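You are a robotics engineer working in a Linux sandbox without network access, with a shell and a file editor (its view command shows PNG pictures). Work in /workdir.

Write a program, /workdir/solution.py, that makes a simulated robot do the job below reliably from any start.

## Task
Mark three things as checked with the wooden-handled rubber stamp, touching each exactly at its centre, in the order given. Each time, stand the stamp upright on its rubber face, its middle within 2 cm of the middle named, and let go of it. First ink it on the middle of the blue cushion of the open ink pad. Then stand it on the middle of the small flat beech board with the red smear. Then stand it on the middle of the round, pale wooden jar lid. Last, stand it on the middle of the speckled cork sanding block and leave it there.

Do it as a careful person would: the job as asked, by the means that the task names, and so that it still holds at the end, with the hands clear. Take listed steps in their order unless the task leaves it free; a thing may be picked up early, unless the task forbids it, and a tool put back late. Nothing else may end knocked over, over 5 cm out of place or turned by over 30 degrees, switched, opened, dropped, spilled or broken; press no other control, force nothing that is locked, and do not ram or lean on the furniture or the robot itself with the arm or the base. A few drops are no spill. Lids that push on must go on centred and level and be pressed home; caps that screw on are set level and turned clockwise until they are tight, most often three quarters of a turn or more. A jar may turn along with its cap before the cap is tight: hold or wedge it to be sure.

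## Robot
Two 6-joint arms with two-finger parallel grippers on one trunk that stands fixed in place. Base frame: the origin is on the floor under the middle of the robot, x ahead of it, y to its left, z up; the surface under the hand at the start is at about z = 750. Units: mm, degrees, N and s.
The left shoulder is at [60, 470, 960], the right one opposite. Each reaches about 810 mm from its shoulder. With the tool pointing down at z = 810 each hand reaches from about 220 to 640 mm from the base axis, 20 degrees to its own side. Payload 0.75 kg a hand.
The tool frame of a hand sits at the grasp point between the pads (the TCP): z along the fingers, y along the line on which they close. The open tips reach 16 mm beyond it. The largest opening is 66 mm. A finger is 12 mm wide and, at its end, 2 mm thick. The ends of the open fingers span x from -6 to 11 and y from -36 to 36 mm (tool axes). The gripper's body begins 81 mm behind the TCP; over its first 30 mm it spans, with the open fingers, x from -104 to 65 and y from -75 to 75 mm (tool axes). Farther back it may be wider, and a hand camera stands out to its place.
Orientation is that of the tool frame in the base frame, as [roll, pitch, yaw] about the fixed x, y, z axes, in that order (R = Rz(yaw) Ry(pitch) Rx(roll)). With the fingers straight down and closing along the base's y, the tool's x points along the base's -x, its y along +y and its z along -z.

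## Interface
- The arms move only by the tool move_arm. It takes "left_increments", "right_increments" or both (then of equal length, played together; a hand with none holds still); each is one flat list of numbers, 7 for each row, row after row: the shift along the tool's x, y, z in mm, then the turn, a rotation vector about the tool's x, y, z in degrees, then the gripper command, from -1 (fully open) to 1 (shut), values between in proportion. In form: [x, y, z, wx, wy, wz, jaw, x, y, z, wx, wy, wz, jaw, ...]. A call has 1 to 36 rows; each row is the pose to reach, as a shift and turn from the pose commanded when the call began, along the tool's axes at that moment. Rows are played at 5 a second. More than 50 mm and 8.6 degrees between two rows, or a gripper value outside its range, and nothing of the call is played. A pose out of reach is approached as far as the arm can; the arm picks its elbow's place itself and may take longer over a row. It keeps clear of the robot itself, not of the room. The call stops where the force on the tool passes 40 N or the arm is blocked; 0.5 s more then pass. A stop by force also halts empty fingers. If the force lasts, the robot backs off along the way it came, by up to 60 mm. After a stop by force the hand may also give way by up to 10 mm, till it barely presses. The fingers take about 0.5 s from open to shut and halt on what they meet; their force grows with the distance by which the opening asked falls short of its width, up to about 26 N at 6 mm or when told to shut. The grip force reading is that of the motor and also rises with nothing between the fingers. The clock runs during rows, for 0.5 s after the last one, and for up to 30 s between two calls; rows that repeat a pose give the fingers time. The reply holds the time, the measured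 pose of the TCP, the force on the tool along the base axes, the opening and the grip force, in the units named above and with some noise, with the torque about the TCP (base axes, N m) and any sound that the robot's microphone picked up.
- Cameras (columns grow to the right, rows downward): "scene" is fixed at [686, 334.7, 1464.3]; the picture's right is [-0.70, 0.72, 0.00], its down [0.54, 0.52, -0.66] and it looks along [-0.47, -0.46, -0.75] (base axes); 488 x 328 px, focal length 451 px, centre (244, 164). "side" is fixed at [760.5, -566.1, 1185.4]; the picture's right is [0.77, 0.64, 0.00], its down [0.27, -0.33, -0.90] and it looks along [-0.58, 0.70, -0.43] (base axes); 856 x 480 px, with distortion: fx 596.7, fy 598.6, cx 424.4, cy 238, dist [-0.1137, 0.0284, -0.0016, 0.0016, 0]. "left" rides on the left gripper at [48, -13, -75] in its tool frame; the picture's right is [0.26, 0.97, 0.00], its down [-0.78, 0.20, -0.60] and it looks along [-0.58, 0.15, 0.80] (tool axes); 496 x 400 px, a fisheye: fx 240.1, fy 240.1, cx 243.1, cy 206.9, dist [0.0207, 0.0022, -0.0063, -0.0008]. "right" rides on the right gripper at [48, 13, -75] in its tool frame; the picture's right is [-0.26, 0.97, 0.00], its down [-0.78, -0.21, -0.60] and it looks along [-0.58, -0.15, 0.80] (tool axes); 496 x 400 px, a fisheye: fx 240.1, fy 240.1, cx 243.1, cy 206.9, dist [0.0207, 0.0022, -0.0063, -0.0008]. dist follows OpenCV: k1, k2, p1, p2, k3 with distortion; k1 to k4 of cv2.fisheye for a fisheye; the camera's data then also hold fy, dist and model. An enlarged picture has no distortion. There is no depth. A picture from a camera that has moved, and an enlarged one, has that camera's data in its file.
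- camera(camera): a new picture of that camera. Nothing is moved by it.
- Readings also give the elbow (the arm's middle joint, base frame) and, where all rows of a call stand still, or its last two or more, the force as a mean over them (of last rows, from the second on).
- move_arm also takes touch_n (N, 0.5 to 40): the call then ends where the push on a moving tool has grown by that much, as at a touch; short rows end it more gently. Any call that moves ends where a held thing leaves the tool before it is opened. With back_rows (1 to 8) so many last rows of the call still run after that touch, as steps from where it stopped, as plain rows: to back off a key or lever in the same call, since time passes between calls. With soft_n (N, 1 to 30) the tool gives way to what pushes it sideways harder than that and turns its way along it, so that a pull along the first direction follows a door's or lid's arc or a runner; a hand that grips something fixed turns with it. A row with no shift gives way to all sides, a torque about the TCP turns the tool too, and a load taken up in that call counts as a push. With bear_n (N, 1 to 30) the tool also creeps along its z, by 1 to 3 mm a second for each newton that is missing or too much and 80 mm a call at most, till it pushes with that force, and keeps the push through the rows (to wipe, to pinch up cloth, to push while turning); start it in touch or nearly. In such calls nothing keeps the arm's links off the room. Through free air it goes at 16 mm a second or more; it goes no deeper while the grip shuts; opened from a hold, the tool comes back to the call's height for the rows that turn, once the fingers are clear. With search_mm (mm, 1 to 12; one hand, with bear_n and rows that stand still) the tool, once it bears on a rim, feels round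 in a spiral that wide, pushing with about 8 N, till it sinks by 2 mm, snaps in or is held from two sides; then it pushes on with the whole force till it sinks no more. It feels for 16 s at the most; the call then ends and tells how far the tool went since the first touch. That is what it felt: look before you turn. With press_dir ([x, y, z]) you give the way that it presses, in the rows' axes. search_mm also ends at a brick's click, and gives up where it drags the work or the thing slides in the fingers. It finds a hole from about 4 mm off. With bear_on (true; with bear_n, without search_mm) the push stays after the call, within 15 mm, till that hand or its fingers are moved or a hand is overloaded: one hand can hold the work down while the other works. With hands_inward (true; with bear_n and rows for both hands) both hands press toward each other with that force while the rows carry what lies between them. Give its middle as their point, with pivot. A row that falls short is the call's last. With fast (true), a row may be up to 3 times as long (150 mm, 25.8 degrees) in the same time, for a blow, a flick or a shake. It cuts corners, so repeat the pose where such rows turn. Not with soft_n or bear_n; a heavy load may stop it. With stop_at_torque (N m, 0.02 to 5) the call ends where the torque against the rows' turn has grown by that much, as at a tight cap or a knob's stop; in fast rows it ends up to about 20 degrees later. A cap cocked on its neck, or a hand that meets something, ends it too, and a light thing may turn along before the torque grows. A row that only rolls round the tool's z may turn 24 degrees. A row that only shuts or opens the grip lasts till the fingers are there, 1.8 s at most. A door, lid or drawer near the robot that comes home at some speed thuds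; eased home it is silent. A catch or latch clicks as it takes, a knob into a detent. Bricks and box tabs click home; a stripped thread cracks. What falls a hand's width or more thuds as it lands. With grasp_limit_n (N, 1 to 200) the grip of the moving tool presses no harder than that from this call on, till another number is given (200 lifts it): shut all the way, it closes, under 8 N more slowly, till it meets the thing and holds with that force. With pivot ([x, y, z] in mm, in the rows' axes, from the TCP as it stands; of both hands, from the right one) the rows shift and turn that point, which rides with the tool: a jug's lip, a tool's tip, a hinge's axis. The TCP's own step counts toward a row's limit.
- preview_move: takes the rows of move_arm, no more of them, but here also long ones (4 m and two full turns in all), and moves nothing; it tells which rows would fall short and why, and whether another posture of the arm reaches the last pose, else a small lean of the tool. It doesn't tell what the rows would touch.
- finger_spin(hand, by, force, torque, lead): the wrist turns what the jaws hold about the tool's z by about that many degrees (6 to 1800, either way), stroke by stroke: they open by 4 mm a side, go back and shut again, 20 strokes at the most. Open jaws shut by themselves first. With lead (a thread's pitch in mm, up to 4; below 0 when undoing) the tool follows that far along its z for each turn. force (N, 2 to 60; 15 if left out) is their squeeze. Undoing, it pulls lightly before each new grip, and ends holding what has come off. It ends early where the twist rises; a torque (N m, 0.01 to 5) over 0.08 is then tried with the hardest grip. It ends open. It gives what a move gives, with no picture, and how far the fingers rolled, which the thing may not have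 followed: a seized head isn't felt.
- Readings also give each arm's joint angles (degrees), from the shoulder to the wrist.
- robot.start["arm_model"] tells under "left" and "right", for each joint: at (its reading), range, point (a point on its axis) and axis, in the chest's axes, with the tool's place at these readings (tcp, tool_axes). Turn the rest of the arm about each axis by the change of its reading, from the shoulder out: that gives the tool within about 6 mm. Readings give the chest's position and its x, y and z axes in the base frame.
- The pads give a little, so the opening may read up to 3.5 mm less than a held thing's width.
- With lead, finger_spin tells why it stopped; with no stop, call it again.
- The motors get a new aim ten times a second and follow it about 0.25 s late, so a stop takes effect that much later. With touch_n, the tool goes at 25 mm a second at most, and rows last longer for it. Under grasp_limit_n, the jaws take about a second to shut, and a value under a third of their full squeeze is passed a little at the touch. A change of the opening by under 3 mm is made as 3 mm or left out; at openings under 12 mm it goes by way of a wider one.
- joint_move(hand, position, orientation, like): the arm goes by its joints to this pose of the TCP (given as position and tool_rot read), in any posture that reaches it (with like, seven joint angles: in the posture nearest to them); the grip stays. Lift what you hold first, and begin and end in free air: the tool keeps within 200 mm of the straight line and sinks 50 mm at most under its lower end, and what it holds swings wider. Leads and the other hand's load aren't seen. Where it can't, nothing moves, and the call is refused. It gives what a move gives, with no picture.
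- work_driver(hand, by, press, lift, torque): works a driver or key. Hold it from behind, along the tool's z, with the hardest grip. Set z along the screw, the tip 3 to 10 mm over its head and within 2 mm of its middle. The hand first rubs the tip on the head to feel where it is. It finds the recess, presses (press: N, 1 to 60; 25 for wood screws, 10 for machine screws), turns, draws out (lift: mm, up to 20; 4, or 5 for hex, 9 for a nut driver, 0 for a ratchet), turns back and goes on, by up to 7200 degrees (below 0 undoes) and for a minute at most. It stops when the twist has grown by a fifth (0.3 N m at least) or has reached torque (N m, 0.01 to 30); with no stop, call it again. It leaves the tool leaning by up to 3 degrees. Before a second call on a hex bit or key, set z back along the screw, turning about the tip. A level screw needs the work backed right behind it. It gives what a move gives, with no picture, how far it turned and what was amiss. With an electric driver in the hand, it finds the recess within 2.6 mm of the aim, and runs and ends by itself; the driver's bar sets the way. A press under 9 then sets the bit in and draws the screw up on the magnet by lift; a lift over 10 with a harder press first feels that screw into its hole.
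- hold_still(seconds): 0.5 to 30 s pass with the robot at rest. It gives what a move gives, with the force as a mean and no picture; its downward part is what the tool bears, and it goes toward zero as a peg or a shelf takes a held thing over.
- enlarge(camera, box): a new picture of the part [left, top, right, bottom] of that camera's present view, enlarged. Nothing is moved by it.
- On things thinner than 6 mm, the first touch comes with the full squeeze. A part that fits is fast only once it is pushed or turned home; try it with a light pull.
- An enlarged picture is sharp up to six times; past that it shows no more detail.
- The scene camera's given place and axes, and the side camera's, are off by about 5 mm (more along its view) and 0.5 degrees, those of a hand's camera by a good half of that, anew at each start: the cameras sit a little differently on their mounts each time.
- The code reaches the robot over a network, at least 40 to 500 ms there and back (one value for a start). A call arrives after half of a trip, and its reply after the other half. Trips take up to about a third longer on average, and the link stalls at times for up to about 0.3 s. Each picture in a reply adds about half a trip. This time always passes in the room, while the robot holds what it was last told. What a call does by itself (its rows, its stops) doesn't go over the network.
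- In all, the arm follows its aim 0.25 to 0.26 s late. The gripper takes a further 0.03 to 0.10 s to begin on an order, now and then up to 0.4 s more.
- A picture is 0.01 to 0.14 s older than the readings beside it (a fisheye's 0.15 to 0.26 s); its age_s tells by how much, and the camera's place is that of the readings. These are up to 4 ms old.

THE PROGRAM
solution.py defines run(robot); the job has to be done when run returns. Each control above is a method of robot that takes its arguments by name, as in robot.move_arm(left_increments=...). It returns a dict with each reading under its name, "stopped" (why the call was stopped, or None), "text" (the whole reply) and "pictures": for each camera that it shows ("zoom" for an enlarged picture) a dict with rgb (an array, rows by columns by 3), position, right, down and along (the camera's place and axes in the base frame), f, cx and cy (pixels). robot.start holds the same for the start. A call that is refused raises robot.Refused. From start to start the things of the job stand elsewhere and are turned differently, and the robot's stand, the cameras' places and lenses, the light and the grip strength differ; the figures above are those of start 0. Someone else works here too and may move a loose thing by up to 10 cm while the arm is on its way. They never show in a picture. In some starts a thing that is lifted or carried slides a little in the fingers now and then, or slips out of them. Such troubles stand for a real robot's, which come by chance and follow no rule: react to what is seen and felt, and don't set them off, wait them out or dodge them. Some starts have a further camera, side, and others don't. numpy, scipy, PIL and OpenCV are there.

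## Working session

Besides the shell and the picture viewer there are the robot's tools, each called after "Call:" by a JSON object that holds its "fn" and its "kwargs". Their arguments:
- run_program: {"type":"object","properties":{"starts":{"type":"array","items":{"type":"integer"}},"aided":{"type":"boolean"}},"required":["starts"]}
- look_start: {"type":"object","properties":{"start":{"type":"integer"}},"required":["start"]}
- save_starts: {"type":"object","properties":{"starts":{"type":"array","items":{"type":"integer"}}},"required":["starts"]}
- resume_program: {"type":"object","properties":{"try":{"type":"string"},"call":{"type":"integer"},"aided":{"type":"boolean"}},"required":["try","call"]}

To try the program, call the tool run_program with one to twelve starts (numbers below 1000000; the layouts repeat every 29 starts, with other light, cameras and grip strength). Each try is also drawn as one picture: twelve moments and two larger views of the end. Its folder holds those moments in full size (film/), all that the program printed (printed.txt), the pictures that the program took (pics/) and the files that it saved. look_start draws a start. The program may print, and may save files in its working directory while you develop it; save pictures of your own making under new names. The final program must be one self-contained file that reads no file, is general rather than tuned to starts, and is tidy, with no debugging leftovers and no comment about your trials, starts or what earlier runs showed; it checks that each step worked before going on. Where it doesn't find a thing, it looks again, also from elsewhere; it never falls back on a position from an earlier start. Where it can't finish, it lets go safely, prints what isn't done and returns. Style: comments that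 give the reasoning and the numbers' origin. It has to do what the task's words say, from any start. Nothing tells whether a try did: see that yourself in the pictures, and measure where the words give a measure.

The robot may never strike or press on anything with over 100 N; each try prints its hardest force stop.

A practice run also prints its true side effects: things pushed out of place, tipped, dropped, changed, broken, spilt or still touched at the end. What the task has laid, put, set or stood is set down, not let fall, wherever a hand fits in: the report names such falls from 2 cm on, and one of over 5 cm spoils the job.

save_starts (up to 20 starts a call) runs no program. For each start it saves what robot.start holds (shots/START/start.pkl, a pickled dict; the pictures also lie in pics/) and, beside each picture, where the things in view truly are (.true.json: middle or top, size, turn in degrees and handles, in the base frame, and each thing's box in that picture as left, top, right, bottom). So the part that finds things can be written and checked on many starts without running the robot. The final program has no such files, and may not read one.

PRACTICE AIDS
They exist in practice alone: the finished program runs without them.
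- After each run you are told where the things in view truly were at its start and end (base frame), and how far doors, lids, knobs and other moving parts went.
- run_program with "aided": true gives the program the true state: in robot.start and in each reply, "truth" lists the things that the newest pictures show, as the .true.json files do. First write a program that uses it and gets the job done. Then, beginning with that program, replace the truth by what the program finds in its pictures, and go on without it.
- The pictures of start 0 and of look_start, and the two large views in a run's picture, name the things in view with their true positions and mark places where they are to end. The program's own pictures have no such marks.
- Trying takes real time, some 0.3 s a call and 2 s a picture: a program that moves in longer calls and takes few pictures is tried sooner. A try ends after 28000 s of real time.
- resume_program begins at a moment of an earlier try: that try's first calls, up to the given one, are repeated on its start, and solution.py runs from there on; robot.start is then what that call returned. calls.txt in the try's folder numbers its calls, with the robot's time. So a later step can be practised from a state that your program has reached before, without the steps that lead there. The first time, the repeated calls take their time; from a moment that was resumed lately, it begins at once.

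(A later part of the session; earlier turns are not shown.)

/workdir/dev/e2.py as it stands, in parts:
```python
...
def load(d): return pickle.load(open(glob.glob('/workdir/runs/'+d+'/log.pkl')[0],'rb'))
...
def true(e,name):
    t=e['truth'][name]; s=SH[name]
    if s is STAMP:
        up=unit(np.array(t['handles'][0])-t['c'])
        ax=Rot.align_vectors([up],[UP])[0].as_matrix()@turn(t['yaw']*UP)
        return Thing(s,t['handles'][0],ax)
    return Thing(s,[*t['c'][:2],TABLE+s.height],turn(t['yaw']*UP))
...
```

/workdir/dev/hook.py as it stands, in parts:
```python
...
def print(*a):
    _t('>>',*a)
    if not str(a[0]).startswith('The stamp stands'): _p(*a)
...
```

```bash
cd /workdir && sed -n 420,800p dev/main.py
```

```text
            axes.append(rotation @ axis)
            shift = shift + rotation @ (point - step @ point)
            rotation = rotation @ step
        tcp, axes = rotation @ self.tcp + shift, np.array(axes)
        return tcp, rotation @ self.tool, np.vstack([np.cross(axes, tcp - np.array(points)).T, axes.T])

    def inverse(self, position, axes, guess):
        joints = np.array(guess, float)
        for _ in range(25):
            tcp, tool, jacobian = self.forward(joints)
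            error = np.r_[position - tcp, Rot.from_matrix(axes @ tool.T).as_rotvec()]
            step = np.degrees(np.linalg.lstsq(jacobian, error, rcond=None)[0])
            joints += step / max(1.0, np.abs(step).max() / 15)
            if np.abs(step).max() < 0.005:
                return joints
        return None

    def bearing(self, position):
        return np.degrees(np.arctan2(*(position - self.shoulder)[1::-1]))

    def awkwardness(self, position, azimuth, lean):
        x, y, z = np.moveaxis(position - self.hand * pointing(azimuth, lean) - self.shoulder, -1, 0)
        stretch = np.sqrt(x * x + y * y + z * z) / self.span
        slope = np.arctan2(z, np.hypot(x, y)) - np.arccos(np.minimum(stretch, 1))
        heel = position - 111 * pointing(azimuth, lean) - 65 * pointing(azimuth, lean + 90)
        swing, lean = np.radians(azimuth) - np.arctan2(y, x), np.radians(lean)
        under = np.sin(lean) * np.cos(swing) * np.sin(slope) + np.cos(lean) * np.cos(slope)
        aside = np.sin(lean) * np.sin(swing)
        bend = np.degrees(np.arcsin(np.minimum(np.hypot(under, aside), 1)))
        roll = np.degrees(np.abs(np.arctan2(aside, under)))
        into_trunk = np.minimum(TRUNK_FRONT - heel[..., 0] + 75 * np.abs(np.sin(np.radians(azimuth))), TRUNK_TOP - heel[..., 2])

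        def over(value, free, step):
            return (np.maximum(value - free, 0) / step) ** 2

        return (over(stretch, 0.87, 0.04) + over(stretch, 0.96, 0.002) + over(-stretch, -0.42, 0.03) + over(-bend, -30, 5)
                + over(roll, 70, 15) + (np.degrees(swing) / 90) ** 2 + over(np.abs(azimuth), 80, 10) + over(into_trunk, -25, 3))

    def plan(self, source, goal, twist, slack, leans=None, firsts=None):
        swings = np.arange(-90, 91, 5.0)
        lean, first, last = lattice(np.arange(0, 61, 5.0) if leans is None else leans,
                                    self.bearing(source) + swings if firsts is None else firsts, self.bearing(goal) + swings).T
        way = [self.awkwardness(source + s * (goal - source) + 25 * UP, first + s * (last - first), lean) for s in np.linspace(0, 1, 5)]
        approach = self.awkwardness(source - 100 * pointing(first, lean), first, lean)
        cost = (np.max(way + [approach], axis=0) + 0.5 * (way[0] + way[-1]) + (lean / 22) ** 2
                + (wrap(last - first - twist, 180) / slack) ** 2)
        best = cost.argmin()
        return cost[best], lean[best], first[best], last[best]

    def plan_raising(self, stamp, leans=None, firsts=None):
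        lean, azimuth = lattice(np.arange(-15, 36, 5.0) if leans is None else leans, np.arange(-130, 131, 5.0) if firsts is None else firsts).T
        way = [self.awkwardness(stamp.position + 85 * UP, azimuth, lean + more) for more in np.linspace(0, UNWIND, 3)]
        approach = self.awkwardness(stamp.position - 100 * pointing(azimuth, lean), azimuth, lean)
        heading = np.degrees(np.arctan2(stamp.axes[1, 2], stamp.axes[0, 2]))
        cost = np.max(way + [approach], axis=0) + (lean / 22) ** 2 + (wrap(azimuth - heading, 180) / 4) ** 2
        best = cost.argmin()
        return cost[best], lean[best], azimuth[best], azimuth[best]


class Arm:
    def __init__(self, robot, side):
        self.robot, self.side = robot, side
        self.chain = Chain(robot.start, side)
        self.home = np.array([340.0, 380.0 * np.sign(self.chain.shoulder[1]), 1000.0])
        self.read(robot.start)
        self.command = self.position, self.axes
        self.jaw, self.sag, self.midline = OPEN, 0.0, 0.0
        self.lag, self.lead = np.zeros((2, 6)), np.zeros(6)
        self.note_attitude()

    def read(self, reply):
        self.position = np.array(reply[self.side + "_position"])
        self.axes = Rot.from_euler("xyz", reply[self.side + "_tool_rot"], degrees=True).as_matrix()
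        self.width = reply[self.side + "_grip_width"]
        angles = np.array(reply[self.side + "_joint angles"])[self.chain.used]
        joints = self.chain.inverse(self.position, self.axes, angles)
        self.joints = angles if joints is None else joints

    def note_attitude(self):
        self.azimuth = np.degrees(np.arctan2(-self.axes[0, 1], self.axes[1, 1]))
        self.lean = np.degrees(np.arctan2(self.axes[:, 2] @ pointing(self.azimuth, 90), -self.axes[2, 2]))

    def play(self, poses, **options):
        path = [self.command]
        for position, axes in poses:
            begin, before = path[-1]
            spin = Rot.from_matrix(axes @ before.T).as_rotvec(degrees=True)
            count = int(max(np.linalg.norm(position - begin) / 45, np.linalg.norm(spin) / 8)) + 1
            path += [(begin + (position - begin) * k / count, turn(spin * k / count) @ before) for k in range(1, count + 1)]
        for first in range(1, len(path), 36):
            (origin, frame), part = path[first - 1], path[first:first + 36]
            rows = [[*((position - origin) @ frame), *Rot.from_matrix(frame.T @ axes).as_rotvec(degrees=True), self.jaw] for position, axes in part]
            reply = self.robot.move_arm(**{self.side + "_increments": np.ravel(rows).tolist()}, **options)
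            self.read(reply)
            self.command = part[-1]
            if reply["stopped"]:
                self.lead = self.lag.mean(axis=0)
                self.command = self.chain.forward(self.joints + self.lead)[:2]
                self.note_attitude()
                raise Setback(f"the {self.side} arm was stopped: {reply['stopped']}")

    def move(self, position, azimuth=None, lean=None, step=20.0, learn=True):
        begin = np.r_[self.position, self.azimuth, self.lean]
        end = np.r_[position, self.azimuth if azimuth is None else azimuth, self.lean if lean is None else lean]
        count = int(max(np.linalg.norm((end - begin)[:3]) / step, np.linalg.norm((end - begin)[3:]) / 5)) + 1
        joints = anchor = self.joints
        way, lead, poses = np.zeros(6), self.lead, []
        for pose in np.linspace(begin, end, count + 1)[1:]:
            last, joints = joints, self.chain.inverse(pose[:3], tool_axes(*pose[3:]), joints)
            if joints is None or np.abs(joints - last).max() > 30:
                raise Setback(f"the {self.side} arm can't reach {np.round(pose[:3])}")
            moving = np.abs(joints - anchor) > 0.08
            way, anchor = np.where(moving, np.sign(joints - anchor), way), np.where(moving, joints, anchor)
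            lead = np.where(way > 0, self.lag[1], np.where(way < 0, self.lag[0], lead))
            poses.append(self.chain.forward(joints + lead)[:2])
        before = self.joints
        self.azimuth, self.lean, self.lead = end[3], end[4], lead
        self.play(poses + poses[-1:])
        if learn:
            for j in np.flatnonzero((way != 0) & (np.maximum(np.abs(self.joints - before), np.abs(self.joints - joints)) > 0.15)):
                self.lag[int(way[j] > 0), j] = np.clip(joints[j] + lead[j] - self.joints[j], -4, 4)

    def settle(self, position, azimuth=None, lean=None, step=20.0, tolerance=2.0):
        for _ in range(4):
            self.move(position, azimuth, lean, step)
            if np.linalg.norm(self.position - position) < tolerance:
                break

    def grip(self, jaw, force=200):
        self.jaw = jaw
        self.play([self.command] * (3 if force > 8 else 10), grasp_limit_n=force)

    def rise(self, height):
        if self.position[2] < height - 10:
            climb = height - self.position[2]
            self.move(self.position + climb * (UP - 0.3 * pointing(self.chain.bearing(self.position), 90)), step=25)

    def park(self):
        if np.linalg.norm(self.position - self.home) > 50:
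            self.rise(940)
            self.move(self.home, 0, 0, step=35)

    def look_at(self, spot):
        azimuth, lean = lattice(self.chain.bearing(spot) + np.arange(-40, 41, 10.0), np.arange(0, 46, 5.0)).T
        places = spot - 220 * pointing(azimuth, lean)
        best = (self.chain.awkwardness(places, azimuth, lean) + (lean / 22) ** 2).argmin()
        self.rise(920)
        self.move(places[best], azimuth[best], lean[best], step=35)

    def touch_down(self, gap):
        floor = self.position[2] - gap
        if gap > 9:
            self.move(self.position - (gap - 8) * UP, step=5, learn=False)
        stalls = 0
        for _ in range(20):
            height, (position, axes) = self.position[2], self.command
            self.play([(position - 3 * UP, axes)] * 2)
            stalls = stalls + 1 if height - self.position[2] < 0.7 else 0
            if stalls >= (1 if height < floor + 3 else 2):
                return True
            if self.position[2] < floor - 9:
                break
        return False

    @property
    def holding(self):
        return self.jaw == SHUT and 18 < self.width < 36


LOOKS = [("left", 390, 150), ("right", 390, -130), ("left", 380, 0), ("scene",), ("side",), ("right", 380, 20), ("left", 520, 60),
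         ("right", 520, -100), ("left", 300, 150), ("right", 300, -150), ("left", 430, 280), ("right", 430, -280)]
DEPTH = 4.0


class Job:
    def __init__(self, robot):
        self.robot = robot
        self.arms = {side: Arm(robot, side) for side in ("left", "right")}
        self.fixed = [camera for camera in ("scene", "side") if camera in robot.start["pictures"]]
        self.known = {}
        self.arm = self.arms["left"]
        self.hold = self.grasp = self.source = self.lost = None

    def use(self, arm):
        for other in self.arms.values():
            if other is not arm:
                other.park()
        self.arm = arm

    def view(self, camera):
        return View(self.robot.camera(camera=camera)["pictures"][camera], self.arms.get(camera))

    def close_up(self, camera, view, spot):
        size = np.array(view.open.shape[::-1])
        half = np.minimum(0.275 / view.pixel(spot), 0.5) * size
        middle = np.clip(view.project(spot), half, size - half)
        box = np.round(np.r_[middle - half, middle + half]).astype(int).tolist()
        return View(self.robot.enlarge(camera=camera, box=box)["pictures"]["zoom"], self.arms.get(camera))

    def carried(self, view):
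        return Thing(STAMP, view.tcp + view.tool @ self.hold[0], view.tool @ self.hold[1], GRIPPED)

    def rests(self, shape):
        rests = [(Thing(shape, np.r_[BENCH.mean(axis=0), TABLE + shape.height], LEVEL), 390)]
        if shape is STAMP and self.source is not None:
            rests += [(Thing(STAMP, self.known[s].position + KNOB * UP, LEVEL), 70) for s in TARGETS if s in self.known]
        if shape is STAMP and self.lost is not None:
            rests += [(Thing(STAMP, np.r_[self.lost[:2], TABLE + height], turn(tilt), TUMBLED), 110) for tilt, height in FALLS]
        return rests

    def scan(self, camera, shapes):
        view = self.view(camera)

        def blocker(picture):
            return self.carried(picture) if self.hold and camera == self.arm.side else None

        for shape in shapes:
            hints = [thing for model, radius in self.rests(shape) for thing, _ in matches(view, model, radius, blocker(view))
                     if thing.score > (0.4 if shape is STAMP else 0.6) and (camera in self.fixed or view.pixel(thing.position) < 1.9)]
            if shape is STAMP:
                hints = [hint for hint in hints if not any(t.covers(hint.foot) and hint.foot[2] < t.position[2] - 5
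                                                           for s, t in self.known.items() if s is not STAMP)]
            best = 0.55 if shape is STAMP else 0.75
            for hint in sorted(hints, key=lambda thing: -thing.score)[:3 if self.lost is None else 6]:
                close = self.close_up(camera, view, hint.position)
                thing = locate(close, hint, 30, blocker(close), expected=False)
                if thing and thing.score * min(1, thing.seen / 0.7) > best:
                    self.known[shape], best = thing, thing.score * min(1, thing.seen / 0.7)
                    if best > 0.8:
                        break

    def find(self, shapes):
        for camera, *spot in LOOKS:
            missing = [shape for shape in shapes if shape not in self.known]
            if not missing:
                return
            if spot:
                self.use(self.arms[camera])
                self.arm.look_at(np.r_[spot, TABLE])
                self.scan(camera, missing)
            elif camera in self.fixed:
                self.use(None)
                self.scan(camera, missing)
        missing = [shape.name for shape in shapes if shape not in self.known]
        if missing:
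            raise Setback("can't find the " + " or the ".join(missing))

    def plan(self, arm, shape, **fixed):
        stamp, target = self.known[STAMP], self.known[shape]
        if stamp.fallen and not self.hold:
            return arm.chain.plan_raising(stamp, **fixed)
        return arm.chain.plan(stamp.position, target.position + KNOB * UP, target.yaw - stamp.yaw, YAW_SLACK[shape], **fixed)

    def spot_stamp(self, radius):
        view = self.view(self.arm.side)
        stamp = locate(view, self.known.pop(STAMP), radius)
        if not stamp:
            self.arm.move(self.arm.position - 60 * self.arm.axes[:, 2])
            self.scan(self.arm.side, [STAMP])
            raise Setback("the stamp isn't where it was")
        self.known[STAMP], self.arm.sag = stamp, view.error[2]
        return view, stamp

    def approach(self, shape):
        for _ in range(3):
            plans = {arm: self.plan(arm, shape) for arm in self.arms.values()}
            arm = min(plans, key=lambda a: plans[a][0] + (a is not self.arm))
            _, lean, azimuth, _ = plans[arm]
            self.use(arm)
            knob, goal = self.known[STAMP].position, self.known[shape].position
            arm.rise(knob[2] + 80)
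            arm.settle(knob - 100 * pointing(azimuth, lean), azimuth, lean, step=30, tolerance=6)
            view, stamp = self.spot_stamp(45)
            error = view.error
            target = locate(view, self.known[shape], 50, stamp)
            view.correct(error)
            if target and target.seen > 0.7 and view.pixel(target.position) < 1.5:
                self.known[shape] = target
            if self.plan(arm, shape, leans=[lean], firsts=[azimuth])[0] < self.plan(arm, shape)[0] + 2.5:
                break
        return view, stamp

    def pick(self, shape):
        view, stamp = self.approach(shape)
        arm = self.arm
        depth = -7.0 if stamp.fallen else DEPTH
        for distance in (50, -depth, -depth):
            shift = stamp.position - view.tcp - view.tool @ [0, arm.midline, distance]
            if np.linalg.norm(shift) > 3.5:
                arm.settle(arm.position + shift, step=12)
                view, stamp = self.spot_stamp(15)
        x, _, z = (stamp.position - view.tcp) @ view.tool
        self.source = stamp.foot - 14 * stamp.fallen * UP
        self.hold = self.grasp = np.array([x, arm.midline, z]), view.tool.T @ stamp.axes
        arm.grip(SHUT)
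        self.check_grip()
        if stamp.fallen:
            self.swing_upright(stamp)

    def swing_upright(self, stamp):
        arm = self.arm
        foot_ahead = stamp.axes[:, 2] @ pointing(arm.azimuth, 90) < 0
        wound, unwound = (arm.lean + UNWIND, arm.lean) if foot_ahead else (arm.lean, arm.lean + UNWIND)
        upright = Rot.align_vectors(UP, stamp.axes[:, 2])[0].as_matrix() @ stamp.axes
        self.hold = self.grasp = self.grasp[0], tool_axes(arm.azimuth, unwound).T @ upright
        above = arm.position + 85 * UP
        arm.settle(above, step=12, tolerance=6)
        arm.grip(SHUT, force=1)
        arm.move(above, lean=wound)
        arm.grip(SHUT)
        arm.move(above, lean=unwound)
        self.check_grip()

    def check_grip(self):
        if not self.arm.holding:
            raise Setback("the stamp isn't in the fingers")

    def look_in_hand(self):
        self.check_grip()
        view = self.view(self.arm.side)
        self.hold = self.grasp
        hold = in_fingers(view, self.carried(view))
        if hold:
            self.hold, self.arm.midline = hold, np.clip(hold[0][1], -5, 5)
        return view

    def travel(self, spot, azimuth=None):
        arm = self.arm
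        azimuth = arm.azimuth if azimuth is None else azimuth
        reach = self.hold[0] - KNOB * self.hold[1][:, 2]
        foot = arm.position + arm.sag * UP + arm.axes @ reach
        way = np.linspace(foot, spot, 20)
        tops = [self.known[s].position[2] for s in TARGETS if s in self.known
                and np.linalg.norm((way - self.known[s].position)[:, :2], axis=1).min() < 125]
        height = max(tops + [TABLE + 16]) + 18
        if foot[2] < height - 4:
            arm.settle(arm.position + (height - foot[2]) * UP, step=12, tolerance=4)
        arm.settle(np.r_[spot[:2], height - arm.sag] - tool_axes(azimuth, arm.lean) @ reach, azimuth, tolerance=8)
        self.check_grip()

    def spot_target(self, view, shape, sighted):
        last = self.known[shape]
        target = locate(view, last, 45, self.carried(view))
        if target and target.spread < 1.8:
            return target
        target = Thing(shape, last.position, last.axes)
        fit(view, [target], [view.clear_of(self.carried(view))])
        return target if sighted and target.score > 0.8 * np.clip(target.seen / SHARE, 0.35, 1) else None

    def aim(self, shape, sighted):
        arm = self.arm
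        for look in range(6):
            view = self.look_in_hand()
            target = self.spot_target(view, shape, sighted or look > 0)
            if not target:
                return None
            stamp = self.carried(view)
            self.known[shape], arm.sag = target, view.error[2]
            shift = target.position - stamp.foot
            miss, gap = np.linalg.norm(shift[:2]), -shift[2]
            swing = np.degrees(np.arcsin(stamp.axes[:, 2] @ pointing(arm.azimuth, 90)))
            if abs(swing) > 10 and look < 3:
                arm.settle(arm.position + max(0, 22 - gap) * UP, lean=arm.lean + swing)
            elif miss < 3 + look and gap < 21:
                return gap
            else:
                arm.settle(arm.position + shift + (14 if miss < 15 else max(gap, 14)) * UP, step=12)
        raise Setback(f"the stamp won't line up with the {shape.name}")

    def seek(self, shape):
        arm, last = self.arm, self.known[shape]
        ahead, outward = pointing(arm.azimuth, 90), pointing(arm.azimuth + 90, 90) * np.sign(arm.home[1])
        nearest = min(self.source[0], *(thing.position[0] for thing in self.known.values()))
        for back, aside in (50, 70), (50, -70), (150, 0):
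            spot = last.position - back * ahead + aside * outward
            self.travel(np.r_[max(spot[0], nearest), spot[1:]])
            view = self.view(arm.side)
            target = locate(view, last, 130, self.carried(view))
            if target and target.spread < 4:
                self.known[shape] = target
                return target.spread < 1.8 and np.linalg.norm((target.position - view.tcp)[:2]) < 120
```

```bash
cd /workdir && sed -n 800,1400p dev/main.py; cat dev/hook.py
```

```text
                return target.spread < 1.8 and np.linalg.norm((target.position - view.tcp)[:2]) < 120
        del self.known[shape]
        for camera in self.fixed:
            if shape not in self.known:
                self.scan(camera, [shape])
        return False

    def deliver(self, shape):
        arm, sighted = self.arm, False
        for _ in range(4):
            if shape not in self.known:
                break
            self.known[STAMP] = Thing(STAMP, arm.position, arm.axes @ self.hold[1])
            azimuth = self.plan(arm, shape, leans=[arm.lean], firsts=[arm.azimuth])[3]
            if arm.chain.awkwardness(self.known[shape].position + KNOB * UP, azimuth, arm.lean) > 25:
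                break
            self.travel(self.known[shape].position, azimuth)
            gap = self.aim(shape, sighted)
            if gap is None:
                sighted = self.seek(shape)
            elif arm.touch_down(gap):
                self.check_grip()
                self.let_go(self.known[shape].position)
                return
        self.put_back()
        raise Setback(f"couldn't bring the stamp to the {shape.name} with this grip")

    def let_go(self, spot):
        arm = self.arm
        self.hold, self.known[STAMP] = None, Thing(STAMP, spot + KNOB * UP, LEVEL)
        arm.grip(OPEN)
        arm.move(arm.position - 65 * arm.axes[:, 2], step=15, learn=False)

    def put_back(self):
        arm = self.arm
        azimuth = arm.chain.plan(arm.position, self.source + KNOB * UP, 0, np.inf, [arm.lean], [arm.azimuth])[3]
        self.travel(self.source, azimuth)
        gap = (arm.position + arm.axes @ (self.hold[0] - KNOB * self.hold[1][:, 2]))[2] + arm.sag - self.source[2]
        if not arm.touch_down(gap):
            arm.touch_down(arm.position[2] - TABLE - KNOB)
        self.let_go(self.source)

    def check(self, shape):
        arm = self.arm
        for back in (0, 50):
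            if back:
                arm.move(arm.position - back * arm.axes[:, 2] + 20 * UP)
            view = self.view(arm.side)
            stamp = locate(view, self.known[STAMP], 30)
            target = stamp and locate(view, self.known[shape], 40, stamp)
            if target:
                fit(view, [stamp, target], [view.open, view.clear_of(stamp)])
                self.known.update({STAMP: stamp, shape: target})
                miss = np.linalg.norm((stamp.foot - target.position)[:2])
                if miss > 14:
                    raise Setback(f"the stamp stands {miss:.0f} mm off the middle of the {shape.name}")
                return miss
        self.lost = self.known.pop(shape if stamp else STAMP).position
        raise Setback(f"can't see the stamp standing on the {shape.name}")

    def stamp(self, shape):
        for _ in range(8):
            try:
                if self.hold and not self.arm.holding:
                    self.hold, self.lost = None, self.arm.position
                    self.known.pop(STAMP, None)
                    self.arm.grip(OPEN)
                    self.arm.look_at(np.r_[self.lost[:2], TABLE])
                    self.scan(self.arm.side, TARGETS + [STAMP])
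                if not self.hold:
                    self.find([shape, STAMP] if self.source is not None else TARGETS + [STAMP])
                    self.pick(shape)
                self.deliver(shape)
                print(f"The stamp stands on the {shape.name}, {self.check(shape):.0f} mm from its middle.")
                self.lost = None
                return True
            except (Setback, self.robot.Refused) as reason:
                print(f"Trying again: {reason}.")
        return False

    def finish(self):
        if self.hold and self.arm.holding:
            self.put_back()
        self.use(None)


def run(robot):
    job = Job(robot)
    to_do = list(TARGETS)
    while to_do and job.stamp(to_do[0]):
        to_do.pop(0)
    try:
        job.finish()
    except Setback as reason:
        print(f"The hands may not be clear: {reason}.")
    if to_do:
        print("Not done: standing the stamp on the " + ", the ".join(shape.name for shape in to_do) + ".")


# ---- development logging ----
import pickle as _pk, traceback as _tb, time as _time
_f=open('trace.txt','w'); _p=print; _LOG=[]; _T={}; _now=[0]; _OUT=[]
np.set_printoptions(precision=1,suppress=True,linewidth=200)
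def _t(*a): _p('%.0fs'%_now[0],*a,file=_f,flush=True)
def print(*a):
    _t('>>',*a)
    if not str(a[0]).startswith('The stamp stands'): _p(*a)
_NAMES={'ink pad':CUSHION,'beech base board':BOARD,'lid':LID,'sanding block':BLOCK,'rubber stamp':STAMP}
def _upd(r):
    _now[0]=r.get('time_s',_now[0])
    for t in r.get('truth',[]) or []:
        if t['name'] not in _NAMES or (t['name']=='ink pad' and 'top' not in t): continue
        c=np.array(t.get('top',t.get('centre')))
        if t['name'] in _T and t['name']!='rubber stamp' and np.linalg.norm(_T[t['name']]['c']-c)>3: print('TRUTH MOVED',t['name'],_T[t['name']]['c'],c)
        _T[t['name']]=dict(t,c=c)
def _true(shape):
    for n,s in _NAMES.items():
        if s is shape and n in _T:
            t=_T[n]; return np.array(t['handles'][0]) if s is STAMP else np.r_[t['c'][:2],TABLE+s.height]
class _Robot:
    def __init__(s,r): s.r=r; s.start=r.start; s.Refused=r.Refused; _upd(r.start)
    def __getattr__(s,n):
        def call(**k):
            r=getattr(s.r,n)(**k); _upd(r)
            if r.get('stopped'): _t('STOP',r['text'][:600])
            return r
        return call
_vi=View.__init__
def _view(self,picture,arm=None):
    _vi(self,picture,arm)
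    self.log=dict(pic=picture,hand=arm and dict(side=arm.side,p=arm.position,R=arm.axes,width=arm.width,sag=arm.sag),truth={k:dict(v) for k,v in _T.items()},
        tag='/'.join(f.name for f in _tb.extract_stack()[-5:-1] if f.name not in('view','stamp','_run','run','w')),found=[],time=_now[0])
    _LOG.append(self.log); _t('VIEW',len(_LOG)-1,self.log['tag'],arm and (arm.side,arm.position,round(arm.azimuth),round(arm.lean),arm.width))
View.__init__=_view
def _note(kind,view,t):
    tr=_true(t.shape)
    view.log['found'].append((kind,t.shape.name,t.position,t.axes,view.error,t.score))
    _t('   ',kind,t.shape.name,t.position,'tilt %.0f'%np.degrees(np.arccos(min(1,t.axes[2,2]))),'yaw %.0f score %.2f seen %.2f spread %.1f'%(t.yaw,t.score,t.seen,t.spread),'cam',view.error,'' if tr is None else 'err %s'%(t.position-tr))
_loc=locate
def locate(view,model,radius,stamp=None,expected=True):
    t=_loc(view,model,radius,stamp,expected)
    if t: _note('locate',view,t)
    else: _t('    NOT FOUND',model.shape.name,model.position,[(round(float(m.score),2),round(float(m.seen),2)) for m,_ in matches(view,model,radius,stamp)]); view.log['found'].append(('miss',model.shape.name,model.position,model.axes,view.error,0))
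    return t
_fit=fit
def fit(view,things,masks,first_span=9):
    _fit(view,things,masks,first_span)
    if first_span<9: _note('inhand',view,things[0])
    elif _tb.extract_stack()[-2].name=='spot_target': _note('follow',view,things[0])
    if len(things)==2:
        for t in things: _note('joint',view,t)
        _t('    foot-target',things[0].foot-things[1].position,'up',things[0].axes[:,2]*57.3)
def _wrap(cls,name,after):
    f=getattr(cls,name)
    def w(self,*a,**k):
        r=f(self,*a,**k); after(self,r,*a); return r
    setattr(cls,name,w)
_wrap(Arm,'settle',lambda s,r,p,*a:_t('  settle',np.round(p),s.position-p))
_wrap(Arm,'touch_down',lambda s,r,gap:_t('  touch',r,'gap %.1f'%gap,s.position))
_wrap(Arm,'grip',lambda s,r,j:_t('  grip',j,s.width,'true tilt',_T.get('rubber stamp',{}).get('tilt')))
_wrap(Job,'look_in_hand',lambda s,r:_t('  hold',s.hold[0],(s.hold[1][:,2])*57.3,'grasp',s.grasp[0],s.grasp[1][:,2]*57.3,'true',(_true(STAMP)-s.arm.position)@s.arm.axes if 'rubber stamp' in _T else '',_T.get('rubber stamp',{}).get('tilt')))
def _placed(s,r,shape):
    _OUT.append('%.0f/%s'%(r,'%.0f'%np.linalg.norm((_true(STAMP)-_true(shape))[:2]) if 'rubber stamp' in _T else '?'))
_wrap(Job,'check',_placed)
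_LAG=np.zeros(6)
def _lag(s,*a): np.maximum(_LAG,np.abs(s.lag).max(axis=0),out=_LAG)
_wrap(Arm,'move',_lag)
_run=run
def run(robot):
    try: _run(_Robot(robot))
    finally: _p('seen/true',*_OUT,'lag',_LAG); _pk.dump(_LOG,open('log.pkl','wb'))
```

```bash
cd /workdir && cat dev/t45.py; echo ------; cat dev/mkfallen.py; echo ------; cat dev/fault.py; echo ------; cat dev/buildf.py; echo -----; cat dev/e2.py; ls runs | tail -40
```

```text
from e2 import *
import time
from multiprocessing import Pool
def job(a):
    d,i,e=a
    v=mkview(e); t=e['truth']['rubber stamp']; k=np.array(t['handles'][0]); up=unit(k-t['c']); t0=time.time()
    F=tumbled(v,k+[30,-30,0],150)
    s='%s %d tilt %d px %.1f %.1fs '%(d[2:],i,t['tilt'],v.pixel(k),time.time()-t0)+' | '.join('%.2f d%.0f z%.0f a%.0f'%(th.score,np.linalg.norm((th.position-k)[:2]),th.position[2]-k[2],np.degrees(np.arccos(th.axes[:,2]@up))) for th,_ in F[:4])
    im=canvas(v,2); c=np.clip(v.project((k+t['c'])/2)*2,150,np.array(im.shape[1::-1])-150).astype(int)
    if F: v.correct(F[0][1]); draw(im,v,F[0][0],k=2)
    im=cv2.resize(im[c[1]-150:c[1]+150,c[0]-150:c[0]+150],(220,220),interpolation=cv2.INTER_AREA); text(im,'%s %d %.2f'%(d[2:].replace('start',''),i,F[0][0].score if F else 0))
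    return s,im
if __name__=='__main__':
    cv2.setNumThreads(1)
    R=Pool(2).map(job,pickle.load(open('fallen.pkl','rb')))
    for s,_ in R: print(s)
    sheet([im for _,im in R],7)
------
from e2 import *
import glob
out=[]
for d in sorted(glob.glob('/workdir/runs/01[7-9]_*')+glob.glob('/workdir/runs/02*_*')):
    d=d.split('/')[-1]
    try: L=load(d)
    except Exception: continue
    seen=set()
    for i,e in enumerate(L):
        t=e['truth'].get('rubber stamp')
        if not t or t.get('tilt',0)<10 or t['centre'][2]<700 or 'close_up' in e['tag'] or not e['hand'] or e['hand']['width']<50: continue
        v=mkview(e); k=np.array(t['handles'][0]); px=v.project(k)
        key=tuple(np.round(e['hand']['p']/25))
        if key in seen: continue
        vis=sample(v.open,v.project(np.array([[k,t['c'],k+(k-t['c'])*.5,k-(k-t['c'])*2.5]]))).mean()
        if vis<0.9 or v.pixel(k)>1.7: continue
        seen.add(key); out.append((d,i,e))
pickle.dump(out,open('fallen.pkl','wb')); print(len(out),[(d[2:],i) for d,i,e in out])
------


# ---- development: injected faults ----
_KEYS=%KEYS%
_ST=dict(leg=-1,plan=[],done=set(),travel=False,rng=np.random.default_rng(1))
def _due(kind):
    for i,f in enumerate(_ST['plan']):
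        if f[0]==kind and f[1]==_ST['leg'] and i not in _ST['done']:
            _ST['done'].add(i); print('FAULT',f); return f
_js=Job.stamp
def _stamp(self,shape):
    _ST['leg']=TARGETS.index(shape); _ST['job']=self
    return _js(self,shape)
Job.stamp=_stamp
def _spoil(t,f): return Thing(t.shape,t.position+[f[2],f[3],0],turn((f[4] if len(f)>4 else 0)*UP)@t.axes)
_jp=Job.pick
def _pick(self,shape):
    f=_due('stamp')
    if f: self.known[STAMP]=_spoil(self.known[STAMP],f)
    _jp(self,shape)
    f=_due('target')
    if f: self.known[shape]=_spoil(self.known[shape],f)
    f=_due('loosen')
    if f:
        a=self.arm; a.settle(a.position+30*UP)
        row=lambda j:[0,0,0,0,0,0,j]
        a.read(a.robot.move_arm(**{a.side+'_increments':row(1)*f[3]},grasp_limit_n=f[2]))
        a.read(a.robot.move_arm(**{a.side+'_increments':row(1)*2},grasp_limit_n=200))
Job.pick=_pick
_jt=Job.travel
def _travel(self,*a):
    _ST['travel']=True
    try: _jt(self,*a)
    finally: _ST['travel']=False
Job.travel=_travel
_ap=Arm.play
def _play(self,poses,**k):
    f=_ST['travel'] and len(poses)>4 and np.linalg.norm((poses[0][0]-poses[-1][0])[:2])>40 and _due('drop')
    if not f: return _ap(self,poses,**k)
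    n=max(1,int(len(poses)*f[2])); part=poses[:n+2]; origin,frame=self.command
    jaws=[1]*n+[f[3]]*2
    rows=[[*((p-origin)@frame),*Rot.from_matrix(frame.T@a).as_rotvec(degrees=True),j] for (p,a),j in zip(part,jaws)]
    rows+=[rows[-1][:6]+[f[3]]]*f[4]+[rows[-1][:6]+[1]]*3
    self.read(self.robot.move_arm(**{self.side+'_increments':np.ravel(rows).tolist()}))
    self.command=part[-1]; self.note_attitude()
    _t('after drop',self.position,self.width,_T.get('rubber stamp'))
    raise Setback('injected drop')
Arm.play=_play
_run2=run
def run(robot):
    here=np.r_[robot.start['left_position'],robot.start['right_position']]
    _ST['plan']=min(_KEYS,key=lambda k:np.abs(here-k[0]).max())[1]
    _run2(robot)
------
"""usage: buildf.py "{start:[faults]}" """
import sys,pickle,subprocess
plan=eval(sys.argv[1]); keys=[]
for n,f in plan.items():
    s=pickle.load(open(f'/workdir/shots/{n}/start.pkl','rb')); keys.append((list(s['left_position'])+list(s['right_position']),f))
src=open('/workdir/dev/main.py').read()+open('/workdir/dev/hook.py').read()+open('/workdir/dev/fault.py').read().replace('%KEYS%',repr(keys))
compile(src,'s','exec'); open('/workdir/solution.py','w').write(src)
-----
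"""Offline helpers on logs written by hook.py, using main.py's own vision."""
import sys,pickle,glob,importlib,types
sys.path.insert(0,'/workdir/dev')
from main import *
np.set_printoptions(precision=1,suppress=True,linewidth=200)
SH={'ink pad':CUSHION,'beech base board':BOARD,'lid':LID,'sanding block':BLOCK,'rubber stamp':STAMP}
BY={s.name:s for s in SH.values()}
def load(d): return pickle.load(open(glob.glob('/workdir/runs/'+d+'/log.pkl')[0],'rb'))
def mkview(e):
    h=e['hand']
    return View(e['pic'],h and types.SimpleNamespace(position=h['p'],axes=h['R'],width=h['width'],sag=h.get('sag',0)))
def true(e,name):
    t=e['truth'][name]; s=SH[name]
    if s is STAMP:
        up=unit(np.array(t['handles'][0])-t['c'])
        ax=Rot.align_vectors([up],[UP])[0].as_matrix()@turn(t['yaw']*UP)
        return Thing(s,t['handles'][0],ax)
    return Thing(s,[*t['c'][:2],TABLE+s.height],turn(t['yaw']*UP))
def draw(im,view,thing,col=(0,255,0),k=1):
    p,n,l=thing.outline(view)
    for q in view.project(p): cv2.circle(im,tuple(int(round(v)) for v in np.clip((q+0.5)*k-0.5,-1e4,1e4)),1,col,-1)
def canvas(view,k=1):
    im=view.picture['rgb'][:,:,::-1].copy()
    return cv2.resize(im,None,fx=k,fy=k,interpolation=cv2.INTER_CUBIC) if k!=1 else im
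def text(im,s,row=0):
    cv2.putText(im,s,(5,im.shape[0]-8-18*row),0,0.55,(0,0,0),3); cv2.putText(im,s,(5,im.shape[0]-8-18*row),0,0.55,(0,255,255),1)
def sheet(ims,n=4,out='/workdir/dev/v.png'):
    ims=list(ims); h=max(i.shape[0] for i in ims); w=max(i.shape[1] for i in ims)
    ims=[cv2.copyMakeBorder(i,0,h-i.shape[0],0,w-i.shape[1],0) for i in ims]
    while len(ims)%n: ims.append(ims[0]*0)
    cv2.imwrite(out,np.vstack([np.hstack(ims[i:i+n]) for i in range(0,len(ims),n)]))
def show(items,n=3,k=1):
    ims=[]
    for L,i in items:
        e=L[i]; v=mkview(e); im=canvas(v,k)
        for kind,name,pos,axes,err,score in e['found']:
            v.correct(err); draw(im,v,Thing(BY[name],pos,axes),(0,0,255) if kind=='miss' else (0,255,0),k)
        text(im,'%d %s'%(i,e['tag'])); ims.append(im)
    sheet(ims,n)
010_start5077
011_start21
011_start25
011_start26
011_start27
011_start28
011_start6
012_start100
012_start101
012_start102
012_start103
012_start104
012_start105
013_start206
013_start311
013_start417
013_start522
013_start628
013_start733
013_start839
013_start944
014_start29
014_start30
014_start31
014_start32
015_start29
015_start34
016_start30
016_start32
016_start63
017_start0
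017_start2
017_start5
017_start7
017_start8
017_start9
018_start0
018_start2
018_start7
018_start9
```

```bash
cd /workdir && python3 - <<'E'
import json,glob,collections
names=collections.defaultdict(list)
for f in sorted(glob.glob('shots/*/pics/*scene*.true.json')+glob.glob('shots/*/*scene*.true.json')):
    d=json.load(open(f))
    things=d if isinstance(d,list) else d.get('things',d)
    for t in things:
        names[t['name']].append((t.get('size'),t.get('top'),t.get('centre')))
for n,v in names.items(): print(n,len(v),v[0])
E
ls shots | head -50 | tr '\n' ' '
```

```text
rubber stamp 40 ([62.0, 32.0, 78.0], None, [396.0, -32.0, 789.0])
ink pad 80 ([96.0, 58.0], [390.0, 80.0, 764.0], None)
beech base board 40 ([110.0, 70.0, 12.0], None, [511.0, 16.0, 756.0])
lid 40 ([100.0, 100.0, 25.0], None, [480.0, -110.0, 763.0])
sanding block 40 ([110.0, 62.0, 30.0], None, [315.0, -116.0, 765.0])
sponge 40 (None, None, [370.0, -350.0, 766.0])
kitchen scale tare button 37 (None, None, [624.0, -125.0, 769.0])
large brass pulley 79 ([38.0, 38.0, 12.0], None, [510.0, 190.0, 756.0])
long steel bolt 48 ([15.0, 6.0, 6.0], None, [482.0, 260.0, 753.0])
windmill sails 38 (None, None, [679.0, 180.0, 959.0])
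spray bottle trigger 24 (None, None, [740.0, -233.0, 975.0])
green five-hole strip 34 ([63.0, 13.0, 1.0], None, [605.0, 80.0, 750.0])
oil dish 16 ([90.0, 88.0, 46.0], None, [590.0, -400.0, 773.0])
spray bottle 7 ([111.0, 58.0, 270.0], None, [740.0, -270.0, 885.0])
cleaning cloth 11 (None, None, [453.0, -504.0, 751.0])
wooden sorting tray 27 ([270.0, 160.0, 26.0], None, [400.0, 480.0, 763.0])
winding key 6 (None, None, [720.0, 167.0, 802.0])
clockwork windmill 3 ([150.0, 130.0, 224.0], None, [720.0, 230.0, 862.0])
brake lever 4 (None, None, [720.0, 295.0, 810.0])
green pulley 1 ([25.0, 25.0, 10.0], None, [735.0, 368.0, 755.0])
0 1 10 11 12 13 14 15 16 17 18 19 2 20 21 22 23 24 25 26 27 28 29 3 30 31 32 33 34 35 36 37 38 39 4 5 6 7 8 9 
```

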